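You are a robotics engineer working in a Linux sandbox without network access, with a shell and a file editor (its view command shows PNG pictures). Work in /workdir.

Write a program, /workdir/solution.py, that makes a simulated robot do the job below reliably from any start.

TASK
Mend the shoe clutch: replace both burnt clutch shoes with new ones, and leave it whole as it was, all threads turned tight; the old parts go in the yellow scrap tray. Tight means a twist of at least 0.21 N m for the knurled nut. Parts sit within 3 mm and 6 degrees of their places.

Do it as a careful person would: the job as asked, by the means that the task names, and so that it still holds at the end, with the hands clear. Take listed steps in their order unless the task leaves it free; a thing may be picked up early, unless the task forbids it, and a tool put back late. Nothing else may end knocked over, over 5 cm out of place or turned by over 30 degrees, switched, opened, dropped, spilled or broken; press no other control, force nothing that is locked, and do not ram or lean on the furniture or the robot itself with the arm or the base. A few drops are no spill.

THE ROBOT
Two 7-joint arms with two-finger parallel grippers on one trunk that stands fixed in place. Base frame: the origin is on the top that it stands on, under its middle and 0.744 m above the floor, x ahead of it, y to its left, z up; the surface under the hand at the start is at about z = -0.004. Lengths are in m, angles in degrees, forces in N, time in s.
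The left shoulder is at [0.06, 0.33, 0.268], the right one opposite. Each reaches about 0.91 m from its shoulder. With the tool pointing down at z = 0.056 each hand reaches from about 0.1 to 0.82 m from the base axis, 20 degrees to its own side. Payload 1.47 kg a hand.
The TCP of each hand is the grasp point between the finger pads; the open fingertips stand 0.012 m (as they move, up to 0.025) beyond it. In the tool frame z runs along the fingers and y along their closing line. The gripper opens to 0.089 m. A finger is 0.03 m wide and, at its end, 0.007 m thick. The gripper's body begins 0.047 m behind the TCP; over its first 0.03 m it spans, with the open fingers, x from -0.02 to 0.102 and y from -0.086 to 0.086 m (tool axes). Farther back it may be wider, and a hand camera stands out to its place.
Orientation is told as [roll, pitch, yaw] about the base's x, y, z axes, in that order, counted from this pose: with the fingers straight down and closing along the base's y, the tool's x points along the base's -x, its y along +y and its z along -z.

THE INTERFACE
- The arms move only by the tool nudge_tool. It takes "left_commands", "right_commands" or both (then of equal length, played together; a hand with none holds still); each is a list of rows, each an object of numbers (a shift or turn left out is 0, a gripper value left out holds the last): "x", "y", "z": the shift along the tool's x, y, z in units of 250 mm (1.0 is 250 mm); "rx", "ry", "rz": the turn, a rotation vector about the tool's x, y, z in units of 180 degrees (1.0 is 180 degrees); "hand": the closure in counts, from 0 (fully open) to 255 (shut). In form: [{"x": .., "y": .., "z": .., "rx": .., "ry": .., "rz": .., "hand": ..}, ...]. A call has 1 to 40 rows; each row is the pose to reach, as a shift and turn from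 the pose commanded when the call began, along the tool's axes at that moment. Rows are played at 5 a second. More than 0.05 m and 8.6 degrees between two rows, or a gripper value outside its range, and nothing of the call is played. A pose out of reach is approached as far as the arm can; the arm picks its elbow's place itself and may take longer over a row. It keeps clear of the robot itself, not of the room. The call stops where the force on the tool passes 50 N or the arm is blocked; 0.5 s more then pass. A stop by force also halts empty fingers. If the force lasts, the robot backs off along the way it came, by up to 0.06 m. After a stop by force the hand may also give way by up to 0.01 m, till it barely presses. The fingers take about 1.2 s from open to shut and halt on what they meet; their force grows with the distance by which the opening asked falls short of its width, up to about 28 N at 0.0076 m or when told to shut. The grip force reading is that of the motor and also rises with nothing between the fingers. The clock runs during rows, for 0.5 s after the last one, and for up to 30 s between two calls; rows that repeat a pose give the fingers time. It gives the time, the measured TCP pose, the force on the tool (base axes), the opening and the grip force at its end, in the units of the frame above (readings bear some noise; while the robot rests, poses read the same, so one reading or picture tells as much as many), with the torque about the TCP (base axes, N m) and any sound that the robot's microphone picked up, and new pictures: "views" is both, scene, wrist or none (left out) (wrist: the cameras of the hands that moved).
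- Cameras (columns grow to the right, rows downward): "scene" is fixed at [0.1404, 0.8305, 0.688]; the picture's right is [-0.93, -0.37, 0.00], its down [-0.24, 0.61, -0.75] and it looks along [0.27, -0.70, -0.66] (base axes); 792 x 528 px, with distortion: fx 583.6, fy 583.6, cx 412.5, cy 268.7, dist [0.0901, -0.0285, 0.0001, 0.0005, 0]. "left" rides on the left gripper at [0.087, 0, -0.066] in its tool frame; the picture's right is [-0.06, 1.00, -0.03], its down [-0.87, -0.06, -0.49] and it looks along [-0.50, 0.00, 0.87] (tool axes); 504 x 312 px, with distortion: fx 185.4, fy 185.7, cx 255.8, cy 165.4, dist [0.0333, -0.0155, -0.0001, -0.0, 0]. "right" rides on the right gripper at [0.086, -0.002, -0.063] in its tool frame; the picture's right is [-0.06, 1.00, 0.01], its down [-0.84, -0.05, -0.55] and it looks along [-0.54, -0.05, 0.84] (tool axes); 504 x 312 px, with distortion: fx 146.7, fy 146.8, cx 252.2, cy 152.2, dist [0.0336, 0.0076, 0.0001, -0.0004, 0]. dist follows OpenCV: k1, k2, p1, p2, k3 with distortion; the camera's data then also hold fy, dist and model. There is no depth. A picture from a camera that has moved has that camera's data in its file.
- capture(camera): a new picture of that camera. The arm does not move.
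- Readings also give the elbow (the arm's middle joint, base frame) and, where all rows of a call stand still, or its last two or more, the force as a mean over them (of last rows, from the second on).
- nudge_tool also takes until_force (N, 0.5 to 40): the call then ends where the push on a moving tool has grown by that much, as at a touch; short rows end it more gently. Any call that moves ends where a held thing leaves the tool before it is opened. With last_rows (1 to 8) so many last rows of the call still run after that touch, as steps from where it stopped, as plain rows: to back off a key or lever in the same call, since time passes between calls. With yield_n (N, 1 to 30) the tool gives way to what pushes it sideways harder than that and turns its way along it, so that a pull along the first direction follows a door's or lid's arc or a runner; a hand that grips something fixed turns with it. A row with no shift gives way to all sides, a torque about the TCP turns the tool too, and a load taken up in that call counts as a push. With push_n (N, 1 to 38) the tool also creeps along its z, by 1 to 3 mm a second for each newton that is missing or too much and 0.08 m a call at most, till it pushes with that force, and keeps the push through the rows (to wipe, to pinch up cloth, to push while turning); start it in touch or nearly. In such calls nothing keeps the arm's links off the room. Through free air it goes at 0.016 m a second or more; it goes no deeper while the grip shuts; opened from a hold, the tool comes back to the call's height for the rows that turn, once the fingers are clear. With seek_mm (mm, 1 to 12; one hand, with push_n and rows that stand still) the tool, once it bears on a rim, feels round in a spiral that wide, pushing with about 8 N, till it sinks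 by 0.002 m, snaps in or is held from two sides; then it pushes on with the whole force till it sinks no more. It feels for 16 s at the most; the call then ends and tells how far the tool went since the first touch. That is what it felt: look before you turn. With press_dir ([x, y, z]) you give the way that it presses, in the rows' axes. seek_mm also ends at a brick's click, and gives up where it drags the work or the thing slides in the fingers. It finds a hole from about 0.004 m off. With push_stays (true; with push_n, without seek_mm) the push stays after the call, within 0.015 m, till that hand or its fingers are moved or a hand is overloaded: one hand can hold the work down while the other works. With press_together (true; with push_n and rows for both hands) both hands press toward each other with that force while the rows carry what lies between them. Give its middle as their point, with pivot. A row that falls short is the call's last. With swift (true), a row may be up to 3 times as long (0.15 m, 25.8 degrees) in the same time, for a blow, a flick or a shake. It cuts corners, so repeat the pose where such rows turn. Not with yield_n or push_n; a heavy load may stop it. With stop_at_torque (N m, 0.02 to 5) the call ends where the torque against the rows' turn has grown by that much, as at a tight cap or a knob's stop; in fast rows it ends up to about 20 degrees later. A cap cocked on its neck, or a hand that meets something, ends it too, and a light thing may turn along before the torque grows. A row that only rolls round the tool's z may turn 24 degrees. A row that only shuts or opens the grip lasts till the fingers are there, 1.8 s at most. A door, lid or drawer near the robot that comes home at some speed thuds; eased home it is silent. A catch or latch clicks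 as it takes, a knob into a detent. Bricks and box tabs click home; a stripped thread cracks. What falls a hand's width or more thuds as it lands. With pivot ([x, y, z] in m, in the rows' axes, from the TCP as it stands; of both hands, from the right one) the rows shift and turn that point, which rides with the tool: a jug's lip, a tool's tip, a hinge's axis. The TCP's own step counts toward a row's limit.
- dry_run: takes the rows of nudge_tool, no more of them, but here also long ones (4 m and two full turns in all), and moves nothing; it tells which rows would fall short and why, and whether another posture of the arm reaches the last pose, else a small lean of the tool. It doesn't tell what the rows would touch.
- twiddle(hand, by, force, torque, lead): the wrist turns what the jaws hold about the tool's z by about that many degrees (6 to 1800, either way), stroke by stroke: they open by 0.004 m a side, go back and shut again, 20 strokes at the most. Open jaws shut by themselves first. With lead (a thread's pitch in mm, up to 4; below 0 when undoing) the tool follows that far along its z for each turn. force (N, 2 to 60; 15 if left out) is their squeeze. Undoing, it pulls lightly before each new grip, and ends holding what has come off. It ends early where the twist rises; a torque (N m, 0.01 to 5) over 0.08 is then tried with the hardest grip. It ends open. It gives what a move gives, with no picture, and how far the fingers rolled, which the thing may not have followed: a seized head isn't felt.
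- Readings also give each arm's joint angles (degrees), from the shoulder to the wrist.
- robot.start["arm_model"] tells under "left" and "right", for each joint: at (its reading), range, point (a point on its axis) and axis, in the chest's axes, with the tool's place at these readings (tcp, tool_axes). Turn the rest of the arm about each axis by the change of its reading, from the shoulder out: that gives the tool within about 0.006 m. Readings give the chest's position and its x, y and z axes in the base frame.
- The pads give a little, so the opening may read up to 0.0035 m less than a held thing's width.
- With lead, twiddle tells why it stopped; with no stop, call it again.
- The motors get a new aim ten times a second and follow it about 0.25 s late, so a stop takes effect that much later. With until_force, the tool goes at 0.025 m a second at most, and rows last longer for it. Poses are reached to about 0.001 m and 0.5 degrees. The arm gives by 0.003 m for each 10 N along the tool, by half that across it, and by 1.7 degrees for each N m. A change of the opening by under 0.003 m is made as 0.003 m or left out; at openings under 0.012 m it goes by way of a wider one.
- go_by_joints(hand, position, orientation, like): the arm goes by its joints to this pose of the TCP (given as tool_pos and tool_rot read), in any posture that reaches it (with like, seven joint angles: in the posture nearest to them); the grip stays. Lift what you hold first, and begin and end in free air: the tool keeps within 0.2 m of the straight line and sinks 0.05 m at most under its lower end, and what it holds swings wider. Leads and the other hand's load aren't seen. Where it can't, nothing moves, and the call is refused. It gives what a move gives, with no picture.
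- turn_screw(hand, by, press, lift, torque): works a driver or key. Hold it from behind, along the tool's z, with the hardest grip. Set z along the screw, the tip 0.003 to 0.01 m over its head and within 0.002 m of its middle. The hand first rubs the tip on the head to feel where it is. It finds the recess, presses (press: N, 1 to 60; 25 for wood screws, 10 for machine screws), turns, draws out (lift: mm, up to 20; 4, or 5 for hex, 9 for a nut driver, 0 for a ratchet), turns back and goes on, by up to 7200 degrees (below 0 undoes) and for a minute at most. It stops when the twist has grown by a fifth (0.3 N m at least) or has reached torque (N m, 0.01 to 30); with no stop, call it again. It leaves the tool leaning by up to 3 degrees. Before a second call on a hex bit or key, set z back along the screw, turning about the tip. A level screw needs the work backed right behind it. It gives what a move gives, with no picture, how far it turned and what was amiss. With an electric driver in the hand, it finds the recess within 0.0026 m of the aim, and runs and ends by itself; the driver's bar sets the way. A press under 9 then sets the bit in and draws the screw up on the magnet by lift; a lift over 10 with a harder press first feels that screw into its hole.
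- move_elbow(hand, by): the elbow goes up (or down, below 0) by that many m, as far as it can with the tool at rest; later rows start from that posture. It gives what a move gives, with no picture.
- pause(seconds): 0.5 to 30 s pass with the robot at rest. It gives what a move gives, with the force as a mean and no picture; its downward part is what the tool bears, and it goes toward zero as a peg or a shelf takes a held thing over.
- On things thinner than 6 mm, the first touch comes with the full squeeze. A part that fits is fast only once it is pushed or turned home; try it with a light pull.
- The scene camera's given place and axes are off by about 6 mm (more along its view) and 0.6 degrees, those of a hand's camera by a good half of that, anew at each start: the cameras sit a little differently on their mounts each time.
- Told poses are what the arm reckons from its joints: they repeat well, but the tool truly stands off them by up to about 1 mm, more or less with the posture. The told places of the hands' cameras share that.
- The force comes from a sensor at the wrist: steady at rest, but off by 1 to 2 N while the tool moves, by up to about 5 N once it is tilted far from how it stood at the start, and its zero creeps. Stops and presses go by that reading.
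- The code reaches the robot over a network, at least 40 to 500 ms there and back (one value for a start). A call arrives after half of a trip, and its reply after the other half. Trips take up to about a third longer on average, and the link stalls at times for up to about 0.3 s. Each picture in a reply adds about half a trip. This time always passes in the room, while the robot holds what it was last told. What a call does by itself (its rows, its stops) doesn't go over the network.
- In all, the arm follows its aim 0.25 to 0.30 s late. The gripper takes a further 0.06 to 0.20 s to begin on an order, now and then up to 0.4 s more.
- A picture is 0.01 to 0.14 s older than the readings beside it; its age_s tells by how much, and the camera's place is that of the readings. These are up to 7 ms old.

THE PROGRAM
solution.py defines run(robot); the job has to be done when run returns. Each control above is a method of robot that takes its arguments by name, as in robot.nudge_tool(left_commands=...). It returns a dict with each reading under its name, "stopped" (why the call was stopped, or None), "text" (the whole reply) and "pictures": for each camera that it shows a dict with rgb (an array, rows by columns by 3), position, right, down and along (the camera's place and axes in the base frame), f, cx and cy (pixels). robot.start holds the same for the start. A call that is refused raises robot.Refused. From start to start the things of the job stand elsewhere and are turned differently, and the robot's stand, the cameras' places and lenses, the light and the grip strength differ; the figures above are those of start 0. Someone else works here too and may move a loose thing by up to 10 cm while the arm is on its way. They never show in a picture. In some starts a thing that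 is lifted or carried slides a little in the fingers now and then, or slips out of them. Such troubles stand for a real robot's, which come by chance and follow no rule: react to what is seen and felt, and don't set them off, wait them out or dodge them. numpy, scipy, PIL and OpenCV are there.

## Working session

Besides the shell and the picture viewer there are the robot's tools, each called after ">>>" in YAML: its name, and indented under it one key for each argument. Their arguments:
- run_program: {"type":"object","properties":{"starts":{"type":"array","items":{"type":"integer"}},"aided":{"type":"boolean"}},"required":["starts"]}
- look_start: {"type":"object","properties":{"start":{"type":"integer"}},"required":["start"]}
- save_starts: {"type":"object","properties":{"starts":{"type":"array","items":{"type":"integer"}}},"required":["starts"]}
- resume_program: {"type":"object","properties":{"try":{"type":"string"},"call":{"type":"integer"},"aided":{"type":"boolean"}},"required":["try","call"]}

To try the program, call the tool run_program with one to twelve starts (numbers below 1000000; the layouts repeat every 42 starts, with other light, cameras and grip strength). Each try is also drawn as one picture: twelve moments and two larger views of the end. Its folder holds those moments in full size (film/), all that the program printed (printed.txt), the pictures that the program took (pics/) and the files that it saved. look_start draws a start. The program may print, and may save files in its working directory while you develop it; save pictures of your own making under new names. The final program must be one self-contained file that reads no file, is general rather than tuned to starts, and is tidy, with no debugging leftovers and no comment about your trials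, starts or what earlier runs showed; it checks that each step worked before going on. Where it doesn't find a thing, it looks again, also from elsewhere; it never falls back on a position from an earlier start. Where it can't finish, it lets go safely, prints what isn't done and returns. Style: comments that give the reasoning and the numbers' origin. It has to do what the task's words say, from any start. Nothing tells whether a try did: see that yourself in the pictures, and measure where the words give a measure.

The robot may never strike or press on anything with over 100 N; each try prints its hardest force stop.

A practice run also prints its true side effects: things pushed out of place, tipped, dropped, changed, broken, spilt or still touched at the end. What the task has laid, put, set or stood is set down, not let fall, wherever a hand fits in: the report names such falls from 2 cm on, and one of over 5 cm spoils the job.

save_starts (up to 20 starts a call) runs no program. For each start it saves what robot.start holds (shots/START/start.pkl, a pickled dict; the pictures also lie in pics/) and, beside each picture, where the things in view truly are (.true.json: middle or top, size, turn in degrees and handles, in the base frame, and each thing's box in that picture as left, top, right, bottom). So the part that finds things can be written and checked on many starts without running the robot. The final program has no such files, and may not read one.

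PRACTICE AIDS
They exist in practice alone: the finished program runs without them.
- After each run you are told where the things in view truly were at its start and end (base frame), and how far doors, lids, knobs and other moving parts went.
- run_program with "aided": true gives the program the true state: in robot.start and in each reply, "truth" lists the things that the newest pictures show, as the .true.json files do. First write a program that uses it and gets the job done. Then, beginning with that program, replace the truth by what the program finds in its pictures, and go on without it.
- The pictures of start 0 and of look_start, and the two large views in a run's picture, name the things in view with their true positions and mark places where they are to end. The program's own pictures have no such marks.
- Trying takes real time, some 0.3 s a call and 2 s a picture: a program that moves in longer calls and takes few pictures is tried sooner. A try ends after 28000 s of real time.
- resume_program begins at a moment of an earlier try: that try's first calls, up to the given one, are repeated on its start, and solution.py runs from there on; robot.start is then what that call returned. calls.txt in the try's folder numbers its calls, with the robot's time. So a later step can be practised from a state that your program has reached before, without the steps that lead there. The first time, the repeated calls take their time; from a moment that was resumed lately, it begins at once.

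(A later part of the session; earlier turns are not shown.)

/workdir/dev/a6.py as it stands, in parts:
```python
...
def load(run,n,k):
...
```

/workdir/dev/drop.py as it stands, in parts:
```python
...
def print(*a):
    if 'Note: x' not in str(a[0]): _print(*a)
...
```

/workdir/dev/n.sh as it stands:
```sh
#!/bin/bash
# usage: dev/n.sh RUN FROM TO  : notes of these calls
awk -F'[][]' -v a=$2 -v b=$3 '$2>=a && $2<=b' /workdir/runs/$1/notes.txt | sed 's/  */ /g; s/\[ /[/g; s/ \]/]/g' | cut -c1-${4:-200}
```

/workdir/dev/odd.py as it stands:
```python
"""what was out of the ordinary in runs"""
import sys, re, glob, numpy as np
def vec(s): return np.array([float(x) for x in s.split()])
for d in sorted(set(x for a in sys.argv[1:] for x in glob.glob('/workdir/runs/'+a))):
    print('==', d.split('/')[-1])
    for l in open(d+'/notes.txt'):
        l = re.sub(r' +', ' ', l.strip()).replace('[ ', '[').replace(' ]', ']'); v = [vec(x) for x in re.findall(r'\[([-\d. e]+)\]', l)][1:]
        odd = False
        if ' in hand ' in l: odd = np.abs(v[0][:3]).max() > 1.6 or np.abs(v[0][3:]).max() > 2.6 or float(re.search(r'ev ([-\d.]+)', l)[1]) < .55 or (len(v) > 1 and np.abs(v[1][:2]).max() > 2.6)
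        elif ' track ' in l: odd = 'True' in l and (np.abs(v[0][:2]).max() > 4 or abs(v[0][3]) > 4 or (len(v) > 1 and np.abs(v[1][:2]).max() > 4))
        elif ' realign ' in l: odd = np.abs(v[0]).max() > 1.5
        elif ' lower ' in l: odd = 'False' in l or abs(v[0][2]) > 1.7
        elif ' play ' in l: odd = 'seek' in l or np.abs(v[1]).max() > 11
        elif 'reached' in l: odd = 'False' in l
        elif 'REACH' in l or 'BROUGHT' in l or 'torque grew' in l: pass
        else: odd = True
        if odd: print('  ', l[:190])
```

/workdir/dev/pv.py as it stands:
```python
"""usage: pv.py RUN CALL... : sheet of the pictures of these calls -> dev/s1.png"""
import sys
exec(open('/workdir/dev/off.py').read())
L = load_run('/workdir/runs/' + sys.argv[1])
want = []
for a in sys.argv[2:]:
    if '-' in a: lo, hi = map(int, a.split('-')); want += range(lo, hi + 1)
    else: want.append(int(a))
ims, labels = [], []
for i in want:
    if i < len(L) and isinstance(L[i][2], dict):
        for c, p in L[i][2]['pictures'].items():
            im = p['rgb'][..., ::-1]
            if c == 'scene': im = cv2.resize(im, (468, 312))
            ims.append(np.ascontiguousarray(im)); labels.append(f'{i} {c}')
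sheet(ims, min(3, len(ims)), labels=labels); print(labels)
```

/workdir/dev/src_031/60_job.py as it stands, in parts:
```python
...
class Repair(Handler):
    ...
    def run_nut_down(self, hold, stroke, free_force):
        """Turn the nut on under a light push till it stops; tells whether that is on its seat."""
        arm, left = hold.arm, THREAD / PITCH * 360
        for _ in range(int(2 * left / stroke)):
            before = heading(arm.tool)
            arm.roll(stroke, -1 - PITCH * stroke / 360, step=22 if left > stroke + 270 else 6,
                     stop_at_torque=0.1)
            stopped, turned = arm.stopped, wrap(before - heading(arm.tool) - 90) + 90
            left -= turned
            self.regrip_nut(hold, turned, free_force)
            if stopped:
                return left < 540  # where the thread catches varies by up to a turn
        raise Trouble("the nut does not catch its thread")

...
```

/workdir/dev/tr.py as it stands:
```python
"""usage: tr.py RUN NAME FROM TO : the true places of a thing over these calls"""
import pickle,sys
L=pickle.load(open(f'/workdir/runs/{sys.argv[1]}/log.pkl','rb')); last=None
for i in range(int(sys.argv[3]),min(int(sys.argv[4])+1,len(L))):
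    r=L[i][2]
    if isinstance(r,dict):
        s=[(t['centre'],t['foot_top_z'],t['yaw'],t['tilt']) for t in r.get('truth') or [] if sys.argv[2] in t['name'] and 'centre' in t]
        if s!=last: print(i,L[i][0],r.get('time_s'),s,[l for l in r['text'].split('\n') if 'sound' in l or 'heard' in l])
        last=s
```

```bash
cd /workdir; cp -r dev/src dev/src_032; python3 dev/odd.py '032_start1029' | head -70
```

```text
== 032_start1029
   [149] t=349.3 in hand side plate [0.54 -0.05 3.12 0. 0.23 -0.16] ev 0.80 gap 32.80 | true-est [-0.25 0.04 -1.22] yaw 0.0 tilt 0
   [150] t=351.3 nudge_tool stopped in row 2 (right hand): the held thing left the tool; the commanded pose is now the measured one
   [164] t=385.5 in hand side plate [-0.04 0.02 -0.49 0.19 0.32 2.79] ev 0.64 gap 34.00 | true-est [-0.75 -0.03 -1.12] yaw -1.3 tilt 0
   [183] t=429.6 nudge_tool stopped in row 6 (left hand): the held thing left the tool; the commanded pose is now the measured one
   [212] t=529.9 in hand burnt shoe [0.56 0.07 1.19 0.62 -6.13 -0.07] ev 0.82 gap 77.70 | true-est [-0.44 0.09 -0.98] yaw -0.7 tilt 7
   [279] t=676.7 in hand side plate [0.21 0.12 -0.74 -0.06 0.63 -4.32] ev 0.56 gap 34.00 | true-est [-0.2 -0.06 -1.08] yaw -6.0 tilt 0
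   [281] t=678.6 in hand side plate [0.18 -0.13 0.23 0.24 0.28 -3.05] ev 0.54 gap 34.00 | true-est [0.29 -0.17 -1.14] yaw -8.7 tilt 1
   [283] t=680.5 in hand side plate [0.24 0.06 0.23 -0.16 0.07 0.07] ev 0.54 gap 34.00 | true-est [0.57 -0.07 -1.8] yaw -8.9 tilt 1
   [288] t=707.3 nudge_tool the right tool went since the first touch: [-0.0009, -0.0003, -0.0024] | stopped in row 3 (right hand): it sank and bears again, or is held from two sides; the comma
   [288] t=707.3 play right 3 [0. 0. 0. 0. 0. 0.] None {'push_n': 8, 'seek_mm': 3} -> z 87.30 gap 34.00 F [0.6 -0.1 -1.7] T 0.02 j7 -125.40 STOP
   [292] t=728.8 nudge_tool the right tool went since the first touch: [0.0005, -0.001, 0.0001]
   [292] t=728.8 play right 3 [0. 0. 0. 0. 0. 0.] None {'push_n': 8, 'seek_mm': 3} -> z 87.40 gap 34.00 F [1.5 1.9 5.5] T 0.06 j7 -124.80
   [294] t=747.8 nudge_tool the right tool went since the first touch: [0.0001, 0.0, -0.0001]
   [294] t=747.8 play right 3 [0. 0. 0. 0. 0. 0.] None {'push_n': 8, 'seek_mm': 3} -> z 87.10 gap 34.00 F [1.6 2.2 5.8] T 0.03 j7 -125.60
   [295] t=749.2 lower side plate False [0.44 0.34 3.88 0.46 -0.87 0.76] | true-est [0.88 -0.36 2.19] yaw -11.5 tilt 0
   [298] t=753.5 in hand side plate [-0.29 0.05 -2.18 -0.05 -0.39 -1.33] ev 0.57 gap 34.00 | true-est [0.28 -0.44 -0.39] yaw -12.4 tilt 0
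   [300] t=755.6 in hand side plate [0.35 0.05 -0.91 -0.14 0.04 -2.11] ev 0.51 gap 34.00 | true-est [0.48 -0.96 -1.59] yaw -14.9 tilt 1
   [302] t=757.5 in hand side plate [-0.13 -0.1 -0.03 0.14 0.08 -0.34] ev 0.54 gap 34.00 | true-est [0.54 -0.87 -1.93] yaw 14.7 tilt 1
   [307] t=785.2 nudge_tool the right tool went since the first touch: [-0.001, -0.0008, 0.0]
   [307] t=785.2 play right 3 [0. 0. 0. 0. 0. 0.] None {'push_n': 8, 'seek_mm': 3} -> z 87.20 gap 34.00 F [7.4 2.5 6.6] T 0.09 j7 -122.00
   [309] t=804.1 nudge_tool the right tool went since the first touch: [-0.0002, -0.0007, 0.0]
   [309] t=804.1 play right 3 [0. 0. 0. 0. 0. 0.] None {'push_n': 8, 'seek_mm': 3} -> z 87.20 gap 33.60 F [5.2 1.5 1.1] T 0.02 j7 -120.10
   [311] t=823.1 nudge_tool the right tool went since the first touch: [-0.0003, -0.0006, 0.0]
   [311] t=823.1 play right 3 [0. 0. 0. 0. 0. 0.] None {'push_n': 8, 'seek_mm': 3} -> z 87.20 gap 33.60 F [9.1 0.4 5.2] T -0.05 j7 -118.80
   [313] t=841.9 nudge_tool the right tool went since the first touch: [0.0002, -0.0009, 0.0]
   [313] t=841.9 play right 3 [0. 0. 0. 0. 0. 0.] None {'push_n': 8, 'seek_mm': 3} -> z 87.20 gap 33.60 F [0.2 1.2 4.8] T 0.04 j7 -119.50
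   [314] t=843.4 lower side plate False [0.62 0.68 7.34 0.05 -0.52 0.07] | true-est [0.77 -0.35 -1.33] yaw 13.2 tilt 0
   [317] t=847.7 in hand side plate [-0.24 -0.05 0.43 -0. 0.19 0.35] ev 0.54 gap 33.60 | true-est [1.01 -0.83 -0.91] yaw 13.6 tilt 0
   [319] t=850.0 in hand side plate [-0.12 0.07 -0.23 0.07 -0.14 -2.48] ev 0.53 gap 33.60 | true-est [-0.07 -0.96 -1.84] yaw 10.8 tilt 1
   [321] t=851.9 in hand side plate [0.15 -0.07 0.15 0.09 -0.1 -2.53] ev 0.53 gap 33.60 | true-est [0.21 -0.82 -1.18] yaw 7.8 tilt 1
   [326] t=857.6 in hand side plate [0.08 -0.04 0.39 0.14 -0.15 0.52] ev 0.54 gap 33.60 | true-est [0.14 -0.93 -1.] yaw 9.8 tilt 1
   [331] t=885.3 nudge_tool the right tool went since the first touch: [0.0001, -0.0008, -0.0001]
   [331] t=885.3 play right 3 [0. 0. 0. 0. 0. 0.] None {'push_n': 8, 'seek_mm': 3} -> z 87.20 gap 33.60 F [-1.9 1. 4.3] T 0.10 j7 -118.20
   [333] t=904.1 nudge_tool the right tool went since the first touch: [-0.0006, 0.0006, 0.0001]
   [333] t=904.1 play right 3 [0. 0. 0. 0. 0. 0.] None {'push_n': 8, 'seek_mm': 3} -> z 87.30 gap 33.60 F [0.8 1.3 4.5] T 0.09 j7 -119.10
   [335] t=917.0 nudge_tool the right tool went since the first touch: [0.0008, 0.0002, 0.0] | stopped in row 3 (right hand): it sank and bears again, or is held from two sides; the commanded p
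   [335] t=917.0 play right 3 [0. 0. 0. 0. 0. 0.] None {'push_n': 8, 'seek_mm': 3} -> z 87.40 gap 33.60 F [0. -0.1 -1.6] T 0.01 j7 -120.90 STOP
   [337] t=936.0 nudge_tool the right tool went since the first touch: [-0.001, -0.0008, -0.0001]
   [337] t=936.0 play right 3 [0. 0. 0. 0. 0. 0.] None {'push_n': 8, 'seek_mm': 3} -> z 87.20 gap 33.60 F [1.8 1.3 4.3] T 0.03 j7 -118.60
   [338] t=937.7 lower side plate False [0.3 0.76 6.51 0.43 -0.49 1.05] | true-est [0.6 -0.32 -0.51] yaw 7.2 tilt 0
   [363] t=1001.8 nudge_tool the right tool went since the first touch: [0.0004, 0.0002, -0.0028]
   [363] t=1001.8 play right 3 [0. 0. 0. 0. 0. 0.] None {'push_n': 8, 'seek_mm': 3} -> z 87.50 gap 32.80 F [-6. -6.7 6.6] T 0.15 j7 -100.40
   [368] t=1013.7 nudge_tool the right tool went since the first touch: [-0.0005, -0.0011, -0.0001] | stopped in row 3 (right hand): it sank and bears again, or is held from two sides; the comm
   [368] t=1013.7 play right 3 [0. 0. 0. 0. 0. 0.] None {'push_n': 8, 'seek_mm': 3} -> z 87.20 gap 32.80 F [0.3 1.2 -2.5] T 0.00 j7 -100.70 STOP
   [370] t=1032.7 nudge_tool the right tool went since the first touch: [-0.0003, -0.001, 0.0]
   [370] t=1032.7 play right 3 [0. 0. 0. 0. 0. 0.] None {'push_n': 8, 'seek_mm': 3} -> z 87.20 gap 32.80 F [-0.7 2.9 5.8] T -0.08 j7 -97.30
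   [371] t=1034.5 lower side plate False [0.55 0.43 3.88 0.1 -0.27 -4.65] | true-est [0.45 -0.4 2.14] yaw -14.9 tilt 0
   [374] t=1038.7 in hand side plate [-0.29 -0.12 -2.29 0.21 -0.02 0.65] ev 0.59 gap 32.80 | true-est [-0.26 -0.97 -0.05] yaw -14.9 tilt 0
   [382] t=1069.8 nudge_tool the right tool went since the first touch: [-0.0002, -0.0009, 0.0007]
   [382] t=1069.8 play right 3 [0. 0. 0. 0. 0. 0.] None {'push_n': 8, 'seek_mm': 3} -> z 87.90 gap 32.80 F [0.9 4.9 -4.] T -0.00 j7 -105.50
   [384] t=1088.9 nudge_tool the right tool went since the first touch: [-0.0001, 0.0002, 0.0001]
   [384] t=1088.9 play right 3 [0. 0. 0. 0. 0. 0.] None {'push_n': 8, 'seek_mm': 3} -> z 87.40 gap 32.80 F [1. 2.5 4.1] T 0.02 j7 -105.10
   [386] t=1098.3 nudge_tool the right tool went since the first touch: [-0.0004, 0.0005, 0.0002] | stopped in row 3 (right hand): it sank and bears again, or is held from two sides; the comman
   [386] t=1098.3 play right 3 [0. 0. 0. 0. 0. 0.] None {'push_n': 8, 'seek_mm': 3} -> z 87.60 gap 32.80 F [0.4 -0.3 -1.5] T -0.00 j7 -105.90 STOP
   [388] t=1106.6 nudge_tool the right tool went since the first touch: [0.0001, -0.0012, 0.0] | stopped in row 3 (right hand): it sank and bears again, or is held from two sides; the commanded
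   [388] t=1106.6 play right 3 [0. 0. 0. 0. 0. 0.] None {'push_n': 8, 'seek_mm': 3} -> z 87.40 gap 32.80 F [0.4 1.1 -2.4] T 0.01 j7 -106.10 STOP
   [389] t=1108.3 lower side plate False [0.08 0.68 6.6 0.29 -0.81 2.4] | true-est [0.17 -0.25 -0.59] yaw -12.9 tilt 0
   [400] t=1143.5 nudge_tool the right tool went since the first touch: [-0.0004, -0.0001, 0.0]
   [400] t=1143.5 play right 3 [0. 0. 0. 0. 0. 0.] None {'push_n': 8, 'seek_mm': 3} -> z 87.10 gap 32.80 F [0.6 0.7 5.2] T 0.06 j7 -103.10
   [402] t=1162.6 nudge_tool the right tool went since the first touch: [0.0, 0.0009, 0.0001]
   [402] t=1162.6 play right 3 [0. 0. 0. 0. 0. 0.] None {'push_n': 8, 'seek_mm': 3} -> z 87.30 gap 32.80 F [1.7 -9. 8.5] T 0.09 j7 -101.90
   [404] t=1171.0 nudge_tool the right tool went since the first touch: [-0.0001, -0.0011, 0.0] | stopped in row 3 (right hand): it sank and bears again, or is held from two sides; the commande
   [404] t=1171.0 play right 3 [0. 0. 0. 0. 0. 0.] None {'push_n': 8, 'seek_mm': 3} -> z 87.20 gap 32.80 F [0.5 1.3 -2.5] T -0.00 j7 -101.90 STOP
   [406] t=1190.0 nudge_tool the right tool went since the first touch: [0.0, 0.0001, 0.0]
   [406] t=1190.0 play right 3 [0. 0. 0. 0. 0. 0.] None {'push_n': 8, 'seek_mm': 3} -> z 87.20 gap 32.80 F [0.8 -8.5 8.5] T 0.17 j7 -99.90
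   [407] t=1191.1 lower side plate False [0.66 -0.05 6.74 0.32 0.03 -2.05] | true-est [0.58 -0.37 -0.66] yaw -13.5 tilt 0
   [411] t=1198.7 in hand side plate [0.05 0.03 3.94 -0.05 -0.09 -1.98] ev 0.63 gap 32.80 | true-est [0.51 -1.59 -2.62] yaw 14.3 tilt 1
   [430] t=1248.0 nudge_tool the right tool went since the first touch: [0.0001, 0.0, -0.0021] | stopped in row 3 (right hand): it sank and bears again, or is held from two sides; the commanded
   [430] t=1248.0 play right 3 [0. 0. 0. 0. 0. 0.] None {'push_n': 8, 'seek_mm': 3} -> z 88.50 gap 32.80 F [0.3 0.1 -2.5] T 0.01 j7 -103.00 STOPTraceback (most recent call last):
  File "/workdir/dev/odd.py", line 17, in <module>
    if odd: print('  ', l[:190])
            ~~~~~^^^^^^^^^^^^^^^
BrokenPipeError: [Errno 32] Broken pipe
```

```bash
cd /workdir && grep -E "side plate" runs/032_start1029/notes.txt | head -22 | sed 's/  */ /g' | cut -c1-190; python3 dev/tr.py 032_start1029 'side plate' 140 300; python3 dev/pv.py 032_start1029 149-170 272-284
```

```text
[138] t=325.2 REACH side plate right cost 87.56 [215.16 167.96 53.66]
[145] t=343.0 reached True side plate right cost 87.56 [214.87 167.91 53.61]
[149] t=349.3 in hand side plate [ 0.54 -0.05 3.12 0. 0.23 -0.16] ev 0.80 gap 32.80 | true-est [-0.25 0.04 -1.22] yaw 0.0 tilt 0
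[156] t=365.0 REACH side plate right cost 43.84 [307.47 22.25 -0.33]
[158] t=373.0 track side plate True [ 0.48 -0.18 0. -0.69] ev 0.65 | true-est [-0.53 0.24 0.33] yaw -3.9 tilt 0
[161] t=380.8 reached True side plate right cost 43.84 [307.54 22.76 -0.33]
[164] t=385.5 in hand side plate [-0.04 0.02 -0.49 0.19 0.32 2.79] ev 0.64 gap 34.00 | true-est [-0.75 -0.03 -1.12] yaw -1.3 tilt 0
[166] t=387.4 in hand side plate [ 0.21 -0.05 0. 0.2 0.02 0.6 ] ev 0.64 gap 34.00 | true-est [-0.7 -0.71 -0.32] yaw -0.5 tilt 0
[168] t=393.8 lower side plate True [-0.61 -0.02 0.51 -0.08 -0.11 0.02] | true-est [-0.77 -0.55 -0.12] yaw -1.0 tilt 0
[171] t=399.0 track side plate True [-0.73 -0.42 0. 0.36] ev 0.65 | true-est [-0.18 0.48 0.39] yaw -1.4 tilt 0
[193] t=453.2 track side plate True [-0.05 0.2 -0. 1.25] ev 0.64 | true-est [0. 0.57 0.39] yaw -2.6 tilt 0
[201] t=488.3 track side plate True [ 0.24 -0.19 0. -2.8 ] ev 0.65 | true-est [-0.13 0.29 0.39] yaw 0.2 tilt 0
[201] t=488.3 track side plate True [-0.46 -0.1 -0. -1.46] ev 0.66 | true-est [-0.3 0.74 0.39] yaw 1.6 tilt 0
[222] t=547.3 track side plate False [-0. -0. 0. -0.] ev 0.08 | true-est [-0.3 0.74 0.39] yaw 1.6 tilt 0
[239] t=584.1 track side plate False [-0. -0. 0. -0.] ev 0.00 | true-est [-0.3 0.74 0.39] yaw 1.6 tilt 0
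[254] t=621.2 track side plate True [ 0.01 0.16 -0. 2.49] ev 0.56 | true-est [-0.14 0.74 0.39] yaw -0.8 tilt 0
[268] t=655.2 REACH side plate right cost 49.85 [308.14 41.26 -0.39]
[272] t=661.7 track side plate True [ 0.27 -0.14 0. 1.13] ev 0.67 | true-est [-0.23 0.45 0.39] yaw -2.0 tilt 0
[275] t=669.5 reached True side plate right cost 49.85 [308.26 41.56 -0.39]
[279] t=676.7 in hand side plate [ 0.21 0.12 -0.74 -0.06 0.63 -4.32] ev 0.56 gap 34.00 | true-est [-0.2 -0.06 -1.08] yaw -6.0 tilt 0
[281] t=678.6 in hand side plate [ 0.18 -0.13 0.23 0.24 0.28 -3.05] ev 0.54 gap 34.00 | true-est [ 0.29 -0.17 -1.14] yaw -8.7 tilt 1
[283] t=680.5 in hand side plate [ 0.24 0.06 0.23 -0.16 0.07 0.07] ev 0.54 gap 34.00 | true-est [ 0.57 -0.07 -1.8 ] yaw -8.9 tilt 1
140 go_by_joints 331.4 [([0.215, 0.168, 0.06], [0.054, 0.067], -93.0, 0)] []
146 nudge_tool 346.2 [([0.215, 0.167, 0.117], [0.111, 0.124], -93.0, 0)] []
147 go_by_joints 348.2 [([0.333, 0.011, 0.079], [0.071, 0.087], -113.0, 2)] []
148 go_by_joints 349.3 [([0.306, 0.023, 0.064], [0.057, 0.071], -110.0, 1)] []
149 capture None [([0.306, 0.022, 0.064], [0.057, 0.071], -110.0, 0)] []
150 nudge_tool 351.3 [([0.307, 0.023, 0.006], [0.0, 0.013], -110.0, 0)] []
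161 nudge_tool 380.8 [([0.307, 0.022, 0.006], [0.0, 0.013], -110.0, 0)] []
162 nudge_tool 384.2 [([0.308, 0.022, 0.068], [0.062, 0.075], -110.0, 0)] []
163 go_by_joints 385.5 [([0.307, 0.042, 0.068], [0.061, 0.075], -114.0, 0)] []
165 nudge_tool 387.4 [([0.307, 0.041, 0.067], [0.061, 0.074], -111.0, 0)] []
167 nudge_tool 389.4 [([0.307, 0.041, 0.068], [0.061, 0.075], -111.0, 0)] []
168 nudge_tool 393.8 [([0.307, 0.041, 0.006], [0.0, 0.013], -111.0, 0)] []
169 nudge_tool 395.6 [([0.308, 0.042, 0.006], [0.0, 0.013], -111.0, 0)] []
275 nudge_tool 669.5 [([0.307, 0.041, 0.006], [0.0, 0.013], -111.0, 0)] []
276 nudge_tool 672.9 [([0.307, 0.041, 0.068], [0.061, 0.074], -111.0, 0)] []
277 go_by_joints 674.9 [([0.219, 0.008, 0.1], [0.079, 0.122], -81.0, 13)] []
278 go_by_joints 676.7 [([0.214, 0.168, 0.117], [0.111, 0.124], -35.0, 0)] []
279 capture None [([0.214, 0.168, 0.118], [0.111, 0.125], -35.0, 0)] []
280 nudge_tool 678.6 [([0.215, 0.167, 0.117], [0.11, 0.124], -39.0, 1)] []
282 nudge_tool 680.5 [([0.215, 0.168, 0.118], [0.11, 0.125], -42.0, 1)] []
283 capture None [([0.215, 0.168, 0.117], [0.11, 0.124], -42.0, 1)] []
285 nudge_tool 688.3 [([0.215, 0.167, 0.067], [0.06, 0.073], -42.0, 0)] []
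286 nudge_tool 689.5 [([0.216, 0.168, 0.067], [0.06, 0.073], -42.0, 0)] []
287 nudge_tool 690.9 [([0.215, 0.167, 0.067], [0.06, 0.073], -42.0, 0)] []
288 nudge_tool 707.3 [([0.215, 0.167, 0.067], [0.06, 0.073], -44.0, 0)] []
289 nudge_tool 708.9 [([0.215, 0.168, 0.067], [0.06, 0.073], -44.0, 0)] []
292 nudge_tool 728.8 [([0.215, 0.167, 0.067], [0.06, 0.074], -45.0, 0)] []
294 nudge_tool 747.8 [([0.215, 0.167, 0.067], [0.06, 0.073], -44.0, 0)] []
296 nudge_tool 752.3 [([0.215, 0.167, 0.121], [0.114, 0.127], -44.0, 0)] []
297 go_by_joints 753.5 [([0.214, 0.167, 0.121], [0.114, 0.127], -37.0, 0)] []
299 nudge_tool 755.6 [([0.215, 0.167, 0.118], [0.111, 0.125], -46.0, 1)] []
['149 right', '154 right', '156 right', '158 right', '164 right', '166 right', '272 right', '279 right', '281 right', '283 right']
```

View /workdir/dev/s1.png

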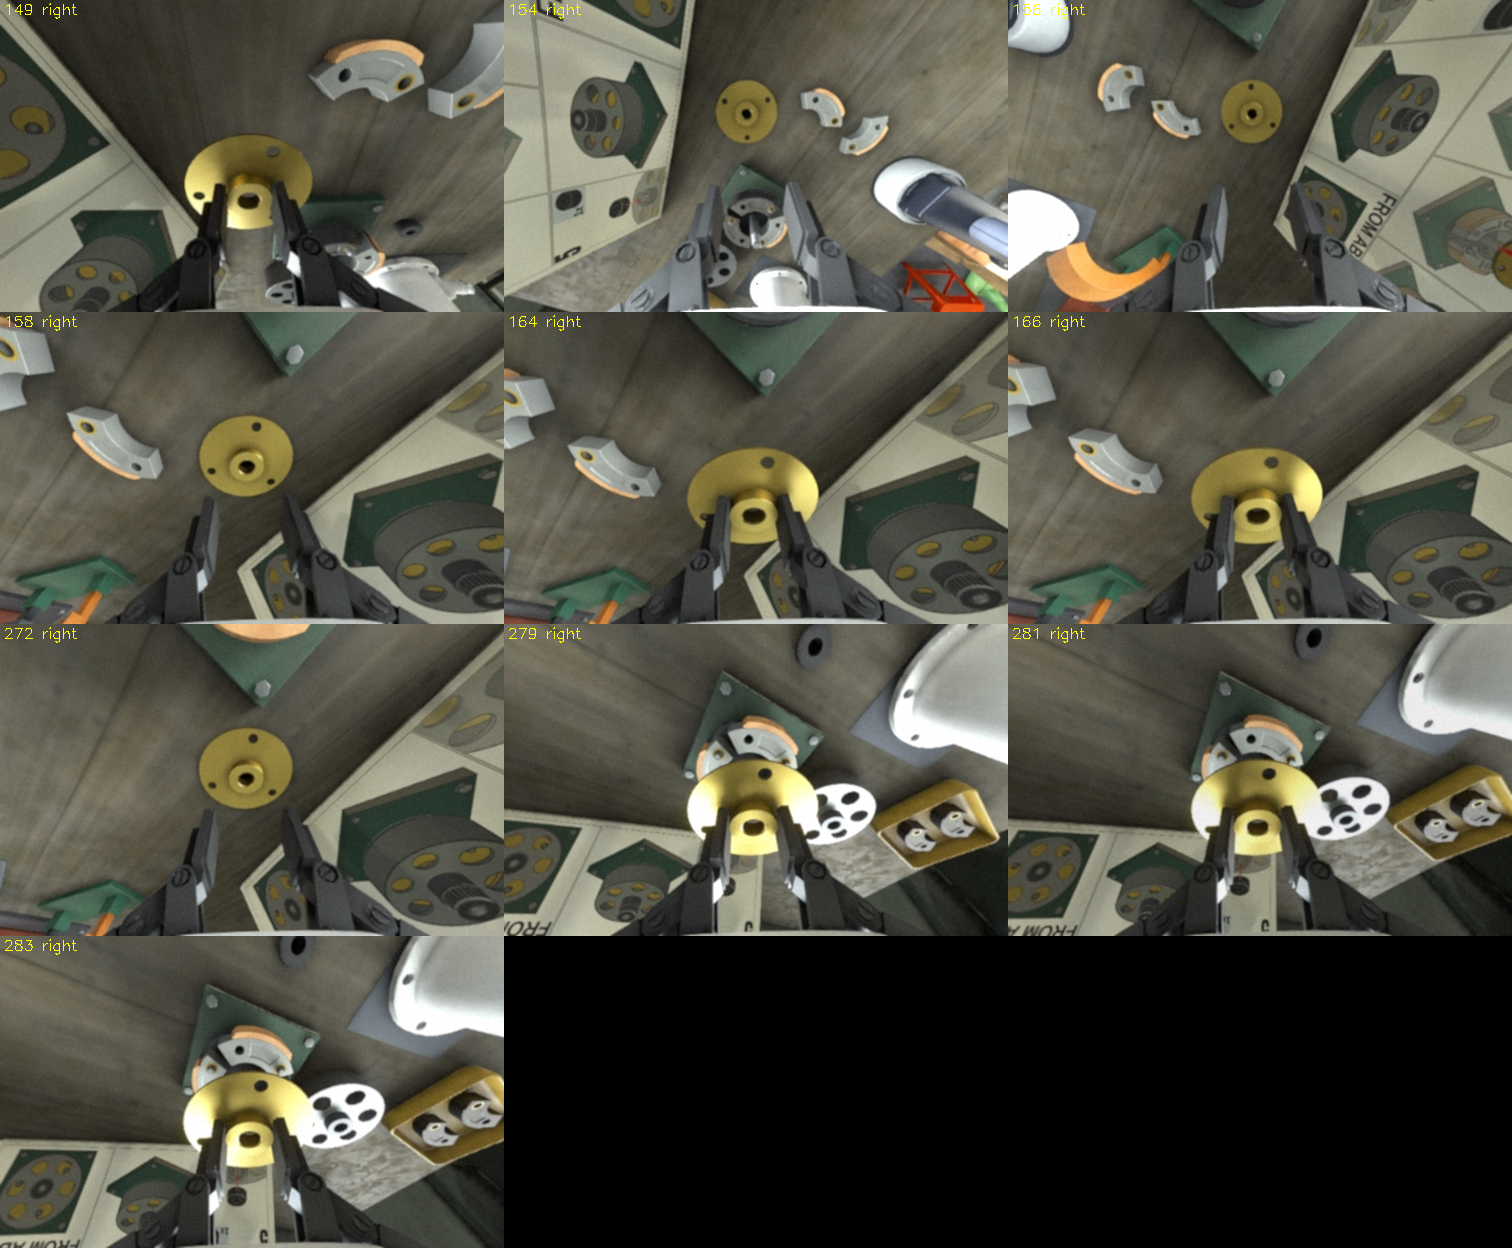

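```bash
cd /workdir && grep -E "lower|track (side plate|drum|nut)|REACH|reached False" runs/032_start1029/notes.txt | sed 's/  */ /g' | awk -F'[][]' '$2>430' | cut -c1-150 | grep -v "track nut" | head -48
```

```text
[438] t=1290.4 lower side plate False [-0.14 0.71 3.18 0.25 -0.41 -1.42] | true-est [-0.33 -0.42 2.85] yaw 14.9 tilt 0
[455] t=1382.2 lower side plate False [-0.02 0.64 6.4 0.09 -0.15 -7.3 ] | true-est [-0.06 -0.47 -0.36] yaw 12.8 tilt 0
[472] t=1474.5 lower side plate False [ 0.88 0.06 6.48 0.12 -0.32 1.3 ] | true-est [-0.09 -0.89 -0.54] yaw 11.2 tilt 0
[476] t=1480.3 track drum False [0. 0. 0. 0.] ev 0.00 | true-est [0.37 0.29 0.31] yaw -0.3 tilt 0
[478] t=1482.4 track drum False [0. 0. 0. 0.] ev 0.00 | true-est [0.37 0.29 0.31] yaw -0.3 tilt 0
[480] t=1484.3 track drum False [0. 0. 0. 0.] ev 0.00 | true-est [0.37 0.29 0.31] yaw -0.3 tilt 0
[482] t=1490.8 lower side plate True [-0.32 -0.05 0.28 0.06 -0.11 0.2 ] | true-est [-0.2 -0.91 -0.35] yaw 12.8 tilt 0
[485] t=1496.2 track side plate True [-0.44 0.02 0. -1.81] ev 0.65 | true-est [-0.24 -0.78 -0.07] yaw 14.8 tilt 0
[485] t=1496.2 REACH side plate right cost 41.26 [329.24 60.78 0.07]
[487] t=1498.1 track side plate True [-0.12 -0.21 0. -0.8 ] ev 0.63 | true-est [-0.47 -0.86 -0.07] yaw -14.4 tilt 0
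[487] t=1498.1 track drum False [0. 0. 0. 0.] ev 0.00 | true-est [0.37 0.29 0.31] yaw -0.3 tilt 0
[506] t=1577.9 lower side plate False [ 0.95 0.34 3.68 0.45 -0.15 -0.36] | true-est [ 1.17 -0.69 2.26] yaw 14.7 tilt 0
[523] t=1660.7 lower side plate False [ 0.44 0.21 6.49 0.62 -0.29 -1.48] | true-est [-0.46 -1.01 -0.52] yaw 14.0 tilt 0
[541] t=1749.2 lower side plate False [-0.41 0.17 7. -0.05 -0.82 1.09] | true-est [-0.44 -0.93 -1.12] yaw 14.3 tilt 0
[545] t=1755.4 track drum False [0. 0. 0. 0.] ev 0.00 | true-est [0.37 0.29 0.31] yaw -0.3 tilt 0
[547] t=1762.0 lower side plate True [-0.38 -0.08 0.51 0.05 0.03 -0.08] | true-est [ 0.65 -1.23 -0.64] yaw 14.1 tilt 0
[550] t=1767.3 track side plate True [-1.05 -0.38 0. -1.58] ev 0.63 | true-est [-0.06 -1.03 -0.12] yaw -14.4 tilt 0
[550] t=1767.3 REACH side plate right cost 40.55 [330.06 61.03 0.12]
[552] t=1769.4 track side plate True [-0. -0.1 0. 3.21] ev 0.65 | true-est [-0.13 -1.1 -0.12] yaw 12.4 tilt 0
[552] t=1769.4 track drum False [0. 0. 0. 0.] ev 0.00 | true-est [0.37 0.29 0.31] yaw -0.3 tilt 0
[571] t=1849.3 lower side plate False [ 0.79 0.06 2.98 0.09 -0.05 -0.71] | true-est [-0.08 -0.91 2.77] yaw 6.3 tilt 0
[588] t=1941.2 lower side plate False [ 0.64 0.07 6.58 -0.27 -0.65 -0.49] | true-est [ 0.54 -1.15 -0.81] yaw -1.0 tilt 0
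[605] t=2025.7 lower side plate False [ 0.61 -0.68 6.73 0.37 -0.32 -0.45] | true-est [ 0.71 -0.64 -1.04] yaw -1.0 tilt 0
[609] t=2031.8 track drum False [0. 0. 0. 0.] ev 0.00 | true-est [0.37 0.29 0.31] yaw -0.3 tilt 0
[611] t=2033.6 track drum False [0. 0. 0. 0.] ev 0.00 | true-est [0.37 0.29 0.31] yaw -0.3 tilt 0
[613] t=2040.2 lower side plate True [-0.03 0.04 -0.08 0.16 -0.03 0.2 ] | true-est [-0.73 -0.95 -0.23] yaw -3.2 tilt 0
[616] t=2045.4 track side plate True [0.09 0.17 0. 2.96] ev 0.65 | true-est [-0.53 -0.92 -0.31] yaw -6.0 tilt 0
[616] t=2045.4 REACH side plate right cost 40.71 [328.53 60.92 0.31]
[620] t=2053.8 track side plate True [-0.14 -0.17 0. -0.94] ev 0.61 | true-est [-0.75 -0.97 -0.31] yaw -5.0 tilt 0
[620] t=2053.8 track drum False [0. 0. 0. 0.] ev 0.00 | true-est [0.37 0.29 0.31] yaw -0.3 tilt 0
[640] t=2139.1 lower side plate False [0.71 0.14 3. 0.32 0.37 7.15] | true-est [ 0.75 -1.15 2.58] yaw -14.7 tilt 0
[658] t=2231.8 lower side plate False [ 0.48 -0.65 6.1 -0.03 -0.59 -0.37] | true-est [-0.35 -0.84 -0.66] yaw -13.2 tilt 0
[678] t=2326.8 lower side plate False [ 0.1 0.15 6.56 -0.32 0.11 -0.4 ] | true-est [-0.53 -1.19 -1.28] yaw 12.8 tilt 0
[682] t=2332.7 track drum False [0. 0. 0. 0.] ev 0.00 | true-est [0.37 0.29 0.31] yaw -0.3 tilt 0
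[684] t=2334.5 track drum False [0. 0. 0. 0.] ev 0.00 | true-est [0.37 0.29 0.31] yaw -0.3 tilt 0
[686] t=2340.9 lower side plate True [ 0.31 0.06 -0.75 -0.02 0.25 0.09] | true-est [-0.44 -0.83 0.03] yaw 12.9 tilt 0
[689] t=2346.2 track side plate True [0.67 0.33 0. 0.37] ev 0.61 | true-est [-0.01 -0.84 -0.72] yaw 12.6 tilt 0
[689] t=2346.2 REACH side plate right cost 39.42 [328.01 61.84 0.72]
[693] t=2353.8 track side plate True [-0.01 -0.34 -0. -0.29] ev 0.61 | true-est [-0.23 -1.1 -0.72] yaw 12.9 tilt 0
[693] t=2353.8 track drum False [0. 0. 0. 0.] ev 0.00 | true-est [0.37 0.29 0.31] yaw -0.3 tilt 0
[714] t=2439.5 lower side plate True [ 0.99 0.18 2.53 0. -0.22 -0.75] | true-est [ 0.37 -1.17 2.75] yaw 14.2 tilt 0
[717] t=2444.3 track side plate True [-1.94 1.16 0. 1.86] ev 0.53 | true-est [-2.46 -0.02 5.28] yaw 11.6 tilt 0
[717] t=2444.3 REACH drum right cost 4.75 [242.63 306.71 -0.31]
[723] t=2455.4 track drum True [-0.18 -0.08 -0. -0.1 ] ev 0.86 | true-est [0.55 0.37 0.31] yaw -0.2 tilt 0
[744] t=2529.6 lower drum False [ 0.15 0.4 3.76 0.49 0.28 -0.88] | true-est [ 0.42 -0.28 0.74] yaw -0.3 tilt 0
[760] t=2594.7 lower drum False [ 0.64 -0.98 4.84 -0.28 -0.48 -1.27] | true-est [-0.14 0.41 -0.35] yaw 0.0 tilt 1
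[778] t=2672.1 lower drum False [ 0.8 -0.15 5.49 -0.87 0.06 -0.47] | true-est [-0.07 -0.55 -1.12] yaw 0.3 tilt 0
[784] t=2685.9 lower drum True [ 0.32 0.16 -0.96 0.03 0.19 -0.13] | true-est [-0.06 -0.85 0.03] yaw 0.1 tilt 0
```

```bash
cd /workdir && sed -n 30,80p dev/off.py; tail -qn1 runs/032_*/notes.txt; python3 - <<'P'
import pickle
for run in ('032_start1027','032_start1035'):
    L=pickle.load(open(f'runs/{run}/log.pkl','rb')); last=None; print(run)
    for i,(n,kw,r) in enumerate(L):
        if i<len(L)-110 or not isinstance(r,dict): continue
        T={t['name']:t for t in r.get('truth') or [] if 'centre' in t}
        if 'clutch drum' in T and 'knurled nut' in T:
            y=T['clutch drum']['yaw']
            side='left' if 'left_commands' in kw else 'right'
            if y!=last: print(i,n,y,T['knurled nut']['yaw'],T['knurled nut']['foot_top_z'],r.get(side+'_tool_pos'),r.get(side+'_finger_gap'),r.get(side+'_wrist_force'),r.get(side+'_torque'),{k:round(v*180,1) for k,v in kw.get(side+'_commands',[{}])[-1].items() if k=='rz'})
            last=y
P
```

```text
        for u, v in shot.project(apply(pose, e[:, :3])):
            if abs(u) < 3000 and abs(v) < 3000: cv2.circle(im, (int(((u+.5)*scale-.5)*16), int(((v+.5)*scale-.5)*16)), 12, col, -1, cv2.LINE_AA, 4)
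    if box is not None:
        x0, y0, x1, y1 = [int(b*scale) for b in box]
        im = cv2.warpAffine(im, np.float32([[1, 0, -x0], [0, 1, -y0]]), (x1-x0, y1-y0))
    return im
def sheet(ims, cols, out='/workdir/dev/s1.png', labels=None):
    h = max(i.shape[0] for i in ims); w = max(i.shape[1] for i in ims); rows = -(-len(ims)//cols)
    S = np.zeros((rows*h, cols*w, 3), np.uint8)
    for k, i in enumerate(ims):
        S[k//cols*h:k//cols*h+i.shape[0], k % cols*w:k % cols*w+i.shape[1]] = i
        if labels: cv2.putText(S, str(labels[k]), (k % cols*w+3, k//cols*h+14), 0, 0.5, (0, 255, 255), 1)
    cv2.imwrite(out, S)
def ray(shot, u, v):
    d = shot.data; K = np.array([[d['f'], 0, d['cx']], [0, d.get('fy', d['f']), d['cy']], [0, 0, 1.]])
    x, y = cv2.undistortPoints(np.array([[[u, v]]], float), K, np.array(d.get('dist', np.zeros(5)), float))[0, 0]
    return shot.camera[:3, 3], unit(shot.camera[:3, :3] @ [x, y, 1])
def ground(shot, u, v, z):
    o, r = ray(shot, u, v); return o + r*(z-o[2])/r[2]
def run_shots(d):
    """arms, [(call index, camera name, Shot)], truths of a recorded run"""
    L = load_run(d); F = Fake(L[0][2]); arms = {s: Arm(F, s) for s in ('left', 'right')}
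    out, tr = [], {}
    for i, (n, kw, r) in enumerate(L):
        if not isinstance(r, dict): continue
        for a in arms.values():
            if a.side+'_tool_pos' in r: a.read(r)
        for c, p in r['pictures'].items():
            parts = [MAST] + [x for a in arms.values() for x in (a.column, a.limbs(a.joints, a.side != c), a.hand())]
            out.append((i, c, Shot(p, parts, arms.get(c))))
        for t in r.get('truth') or []:
            if 'centre' in t: tr[(t['name'], round(t['centre'][0], 2), round(t['centre'][1], 2))] = t
    return arms, out, list(tr.values())
class Replay:
    """gives the recorded replies in turn, whatever is asked"""
    class Refused(Exception): pass
    class End(Exception): pass
    def __init__(s, d): s.L = load_run(d if d.startswith('/') else '/workdir/runs/'+d); s.start = s.L[0][2]; s.i = 0
    def truths(s):
        tr = {}
        for _, _, r in s.L:
            for t in (isinstance(r, dict) and r.get('truth') or []):
                if 'centre' in t: tr[(t['name'], round(t['centre'][0], 2), round(t['centre'][1], 2))] = t
        return list(tr.values())
    def __getattr__(s, name):
        def call(**kw):
            s.i += 1
            if s.i >= len(s.L) or s.L[s.i][0] != name: raise s.End(f'{s.i} {name}')
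            if isinstance(s.L[s.i][2], str): raise s.Refused(s.L[s.i][2])
            return s.L[s.i][2]
        return call
[408] t=909.5 cpu 44 s
[351] t=860.1 cpu 33 s
[381] t=904.2 cpu 36 s
[355] t=817.0 cpu 57 s
[1209] t=3539.3 cpu 138 s
[385] t=807.2 cpu 46 s
[417] t=896.9 cpu 49 s
[292] t=613.2 cpu 40 s
[385] t=919.8 cpu 43 s
[399] t=886.6 cpu 70 s
[408] t=1031.7 cpu 47 s
032_start1027
272 nudge_tool -102.0 0.0 [-0.009, 0.004] [0.338, 0.2851, 0.0173] 0.0437 [-0.3, -0.1, -0.1] [0.0, -0.04, 0.01] {'rz': 0.0}
343 nudge_tool -109.0 -9.0 [0.074, 0.087] [0.2937, 0.1719, 0.1007] 0.0295 [-0.2, 0.6, 0.1] [0.01, -0.03, -0.03] {'rz': 175.0}
365 nudge_tool -110.0 -18.0 [0.074, 0.087] [0.2936, 0.1724, 0.1015] 0.03 [-0.1, 0.2, -0.3] [0.02, 0.0, 0.19] {'rz': 3.0}
032_start1035
299 nudge_tool -82.0 -25.0 [0.105, 0.119] [0.2167, 0.2984, 0.1323] 0.03 [0.0, -0.2, -0.3] [0.02, 0.0, -0.01] {'rz': 0.1}
366 nudge_tool -86.0 -32.0 [0.078, 0.091] [0.2163, 0.2991, 0.1054] 0.0296 [0.8, 0.3, -0.1] [-0.05, 0.14, 0.22] {'rz': 3.0}
```

```bash
cd /workdir && dev/n.sh 032_start1027 318 378 | sed 's/  */ /g; s/0\. 0\. //g; s/None//; s/stop_at_torque/sat/' | cut -c1-130; python3 dev/tr.py 032_start1027 'knurled' 318 346 | cut -c1-90
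```

```text
[318] t=753.3 play right 3 [0. 0.] 20 {} -> z 104.60 gap 30.00 F [-0.9 -1.2 0.] T -0.01 j7 -88.50 
[319] t=757.4 play right 12 [1.61 175.]  {'sat': 0.1} -> z 104.00 gap 30.00 F [-2.5 -1.5 3.1] T 0.03 j7 74.70 
[320] t=759.7 play right 3 [0. 0.] 42 {} -> z 104.00 gap 42.00 F [-0.3 -0.2 -0.2] T 0.00 j7 74.80 
[321] t=763.0 play right 12 [-1. -175.2]  {} -> z 104.40 gap 42.00 F [-0.2 -0.3 -0.4] T -0.00 j7 -89.40 
[322] t=765.1 play right 3 [0. 0.] 20 {} -> z 104.40 gap 29.50 F [-0.7 -1.4 0.] T -0.01 j7 -89.40 
[323] t=769.2 play right 12 [1.61 175.]  {'sat': 0.1} -> z 103.70 gap 29.50 F [-0.8 -0.8 2.6] T -0.01 j7 74.60 
[324] t=771.1 play right 3 [0. 0.] 42 {} -> z 102.70 gap 41.50 F [-0.5 -0.1 -0.3] T -0.00 j7 74.60 
[325] t=774.4 play right 12 [-1. -175.1]  {} -> z 103.90 gap 41.50 F [-0.5 -0.1 -0.3] T -0.00 j7 -89.40 
[326] t=776.5 play right 3 [0. 0.] 20 {} -> z 103.80 gap 29.30 F [-0.7 -0.9 -0.1] T 0.01 j7 -89.40 
[327] t=780.2 play right 12 [1.61 175.]  {'sat': 0.1} -> z 103.00 gap 29.30 F [-2.8 -2. 2.4] T 0.02 j7 74.70 
[328] t=782.5 play right 3 [0. 0.] 42 {} -> z 102.90 gap 41.50 F [-0.3 -0.3 -0.4] T 0.00 j7 74.90 
[329] t=785.8 play right 12 [-1. -175.3]  {} -> z 102.60 gap 41.50 F [-0.1 -0.1 -0.3] T -0.01 j7 -89.80 
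[330] t=787.7 play right 3 [0. 0.] 20 {} -> z 102.60 gap 29.50 F [0.2 0.6 -0.3] T -0.00 j7 -89.80 
[331] t=791.8 play right 12 [1.61 175.]  {'sat': 0.1} -> z 102.20 gap 29.50 F [-1.1 -0.9 3.] T 0.03 j7 74.40 
[332] t=793.7 play right 3 [0. 0.] 42 {} -> z 101.20 gap 42.00 F [-0.3 -0.3 -0.3] T 0.00 j7 73.90 
[333] t=797.0 play right 12 [-1. -175.4]  {} -> z 102.90 gap 42.00 F [-0.2 -0.2 -0.2] T 0.00 j7 -89.60 
[334] t=799.1 play right 3 [0. 0.] 20 {} -> z 102.80 gap 30.00 F [-0.7 -1.6 0.1] T 0.01 j7 -90.00 
[335] t=802.8 play right 12 [1.61 175.]  {'sat': 0.1} -> z 102.00 gap 30.00 F [-0.7 -1.3 2.5] T 0.02 j7 74.10 
[336] t=804.7 play right 3 [0. 0.] 42 {} -> z 101.20 gap 42.00 F [-0.4 0. -0.1] T 0.01 j7 73.60 
[337] t=808.0 play right 12 [-1. -175.6]  {} -> z 101.80 gap 42.00 F [-0.3 0. -0.5] T 0.00 j7 -90.80 
[338] t=810.1 play right 3 [0. 0.] 20 {} -> z 101.80 gap 30.00 F [-0.5 -0.3 -0.2] T -0.01 j7 -90.80 
[339] t=818.2 play right 34 [1.61 175.]  {'sat': 0.1} -> z 101.10 gap 30.00 F [-1.1 -1.3 2.7] T 0.03 j7 73.70 
[340] t=820.1 play right 3 [0. 0.] 42 {} -> z 100.10 gap 42.00 F [-0.3 0. -0.4] T 0.00 j7 73.70 
[341] t=823.4 play right 12 [-1. -175.2]  {} -> z 101.20 gap 42.00 F [-0.4 -0.1 -0.6] T 0.00 j7 -90.40 
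[342] t=825.5 play right 3 [0. 0.] 20 {} -> z 101.10 gap 29.50 F [-0.2 0.1 -0.5] T 0.00 j7 -90.40 
[343] t=828.9 nudge_tool stopped in row 13 (right hand): the torque grew by the amount asked; the commanded pose is now the measur
[343] t=828.9 play right 34 [1.61 175.]  {'sat': 0.1} -> z 100.70 gap 29.50 F [-0.2 0.6 0.1] T -0.03 j7 -33.90 STOP
[344] t=830.6 play right 3 [0. 0.] 42 {} -> z 100.70 gap 41.50 F [-0.3 -0.1 -0.5] T 0.00 j7 -33.90 
[345] t=833.0 play right 7 [-0.19 -60.2]  {} -> z 101.60 gap 41.50 F [-0.3 -0.2 -0.3] T -0.01 j7 -89.50 
[346] t=835.0 play right 3 [0. 0.] 20 {} -> z 101.60 gap 30.00 F [-0.5 -0.4 -0.1] T -0.01 j7 -89.50 
[347] t=837.0 play right 5 [0. 3.]  {} -> z 101.60 gap 30.00 F [0.2 1. -0.4] T 0.05 j7 -86.90 
[348] t=838.9 play right 5 [0. 3.]  {} -> z 101.60 gap 30.00 F [0. 0.8 -0.4] T 0.17 j7 -85.00 
[349] t=840.8 play right 5 [0. 3.]  {} -> z 101.60 gap 29.50 F [0.4 0.6 -0.3] T 0.12 j7 -82.00 
[350] t=842.6 play right 5 [0. 3.]  {} -> z 101.60 gap 29.50 F [-0.3 0. -0.4] T 0.06 j7 -79.10 
[351] t=844.5 play right 5 [0. 3.]  {} -> z 101.60 gap 29.30 F [-1.4 1.7 -0.3] T 0.17 j7 -76.60 
[352] t=846.5 play right 5 [0. 3.]  {} -> z 101.60 gap 29.30 F [-1.8 1.9 -0.4] T 0.21 j7 -73.90 
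[353] t=848.4 play right 5 [0. 3.]  {} -> z 101.60 gap 29.30 F [-0.2 -0.7 -0.1] T 0.30 j7 -71.10 
[354] t=850.2 play right 5 [0. 3.]  {} -> z 101.60 gap 29.50 F [-0.8 0.4 -0.3] T 0.30 j7 -68.40 
[355] t=852.1 play right 5 [0. 3.]  {} -> z 101.60 gap 29.50 F [0.2 -0.9 -0.1] T 0.21 j7 -65.20 
[356] t=854.0 play right 5 [0. 3.]  {} -> z 101.50 gap 30.00 F [-0.8 1.6 -0.3] T 0.22 j7 -62.30 
[357] t=856.0 play right 5 [0. 3.]  {} -> z 101.60 gap 30.00 F [-0.4 -0.5 0.1] T 0.20 j7 -59.50 
[358] t=857.9 play right 5 [0. 3.]  {} -> z 101.50 gap 30.00 F [-0.2 -0.4 0.1] T 0.13 j7 -56.70 
[359] t=859.8 play right 5 [0. 3.]  {} -> z 101.50 gap 29.50 F [-0.4 -0.6 -0.5] T 0.14 j7 -53.70 
[360] t=861.7 play right 5 [0. 3.]  {} -> z 101.50 gap 29.50 F [-0.8 0.1 -0.1] T 0.08 j7 -50.70 
[361] t=863.6 play right 5 [0. 3.]  {} -> z 101.50 gap 29.30 F [0. -0.5 -0.2] T 0.17 j7 -48.20 
[362] t=865.5 play right 5 [0. 3.]  {} -> z 101.50 gap 29.30 F [0. 1. -0.3] T 0.19 j7 -45.40 
[363] t=867.4 play right 5 [0. 3.]  {} -> z 101.50 gap 29.50 F [-0.4 -0.6 -0.3] T 0.23 j7 -42.70 
[364] t=869.3 play right 5 [0. 3.]  {} -> z 101.50 gap 29.50 F [-0.3 -0.3 -0.2] T 0.23 j7 -39.80 
[365] t=871.2 play right 5 [0. 3.]  {} -> z 101.50 gap 30.00 F [-0.1 0.2 -0.3] T 0.19 j7 -36.90 
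[366] t=873.1 play right 5 [0. 3.]  {} -> z 101.40 gap 30.00 F [-0.2 0.6 -0.4] T 0.12 j7 -33.90 
[367] t=874.8 play right 3 [0. 0.] 42 {} -> z 101.10 gap 42.00 F [-0.4 0. -0.4] T 0.00 j7 -33.40 
[368] t=876.9 play right 6 [0.41 -0.1 -28.38 -0.1 -0. 0.1]  {'until_force': 10} -> z 129.60 gap 42.00 F [-0.4 -0.2 -0.6] T -0.00 j
[374] t=889.1 track tray True [-0.22 -0.01 -0. 0.1] ev 0.93 | true-est [1.96 0.37 0.9] yaw -0.4 tilt 0
[374] t=889.1 track burnt shoe True [0.4 -0.87 0. 0.18] ev 0.86 | true-est [0.59 -1.35 0.9] yaw -0.9 tilt 0
[374] t=889.1 track burnt shoe True [-0.74 -0.49 0. -0.05] ev 0.96 | true-est [0.52 -0.77 0.9] yaw -0.5 tilt 0
[374] t=889.1 track tray True [0.46 -2.78 -0. 0.01] ev 0.92 | true-est [-0.84 0.04 0.9] yaw -0.4 tilt 0
[374] t=889.1 track burnt shoe True [0.1 1.15 0. 0.22] ev 0.86 | true-est [0.73 -0.2 0.9] yaw -1.1 tilt 0
[374] t=889.1 track burnt shoe True [0.05 0.79 0. -0.06] ev 0.88 | true-est [0.61 0.03 0.9] yaw -0.5 tilt 0
318 nudge_tool 753.3 [([0.294, 0.172, 0.084], [0.077, 0.09], 18.0, 0)] []
319 nudge_tool 757.4 [([0.294, 0.172, 0.083], [0.077, 0.09], -157.0, 0)] []
323 nudge_tool 769.2 [([0.294, 0.172, 0.083], [0.076, 0.089], 28.0, 0)] []
327 nudge_tool 780.2 [([0.294, 0.172, 0.082], [0.076, 0.089], -147.0, 0)] []
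331 nudge_tool 791.8 [([0.294, 0.172, 0.082], [0.075, 0.088], 37.0, 0)] []
335 nudge_tool 802.8 [([0.294, 0.172, 0.081], [0.074, 0.087], -138.0, 0)] []
339 nudge_tool 818.2 [([0.294, 0.172, 0.08], [0.074, 0.087], 47.0, 0)] []
340 nudge_tool 820.1 [([0.294, 0.172, 0.08], [0.074, 0.087], 46.0, 0)] []
343 nudge_tool 828.9 [([0.294, 0.172, 0.08], [0.074, 0.087], -9.0, 0)] []
```

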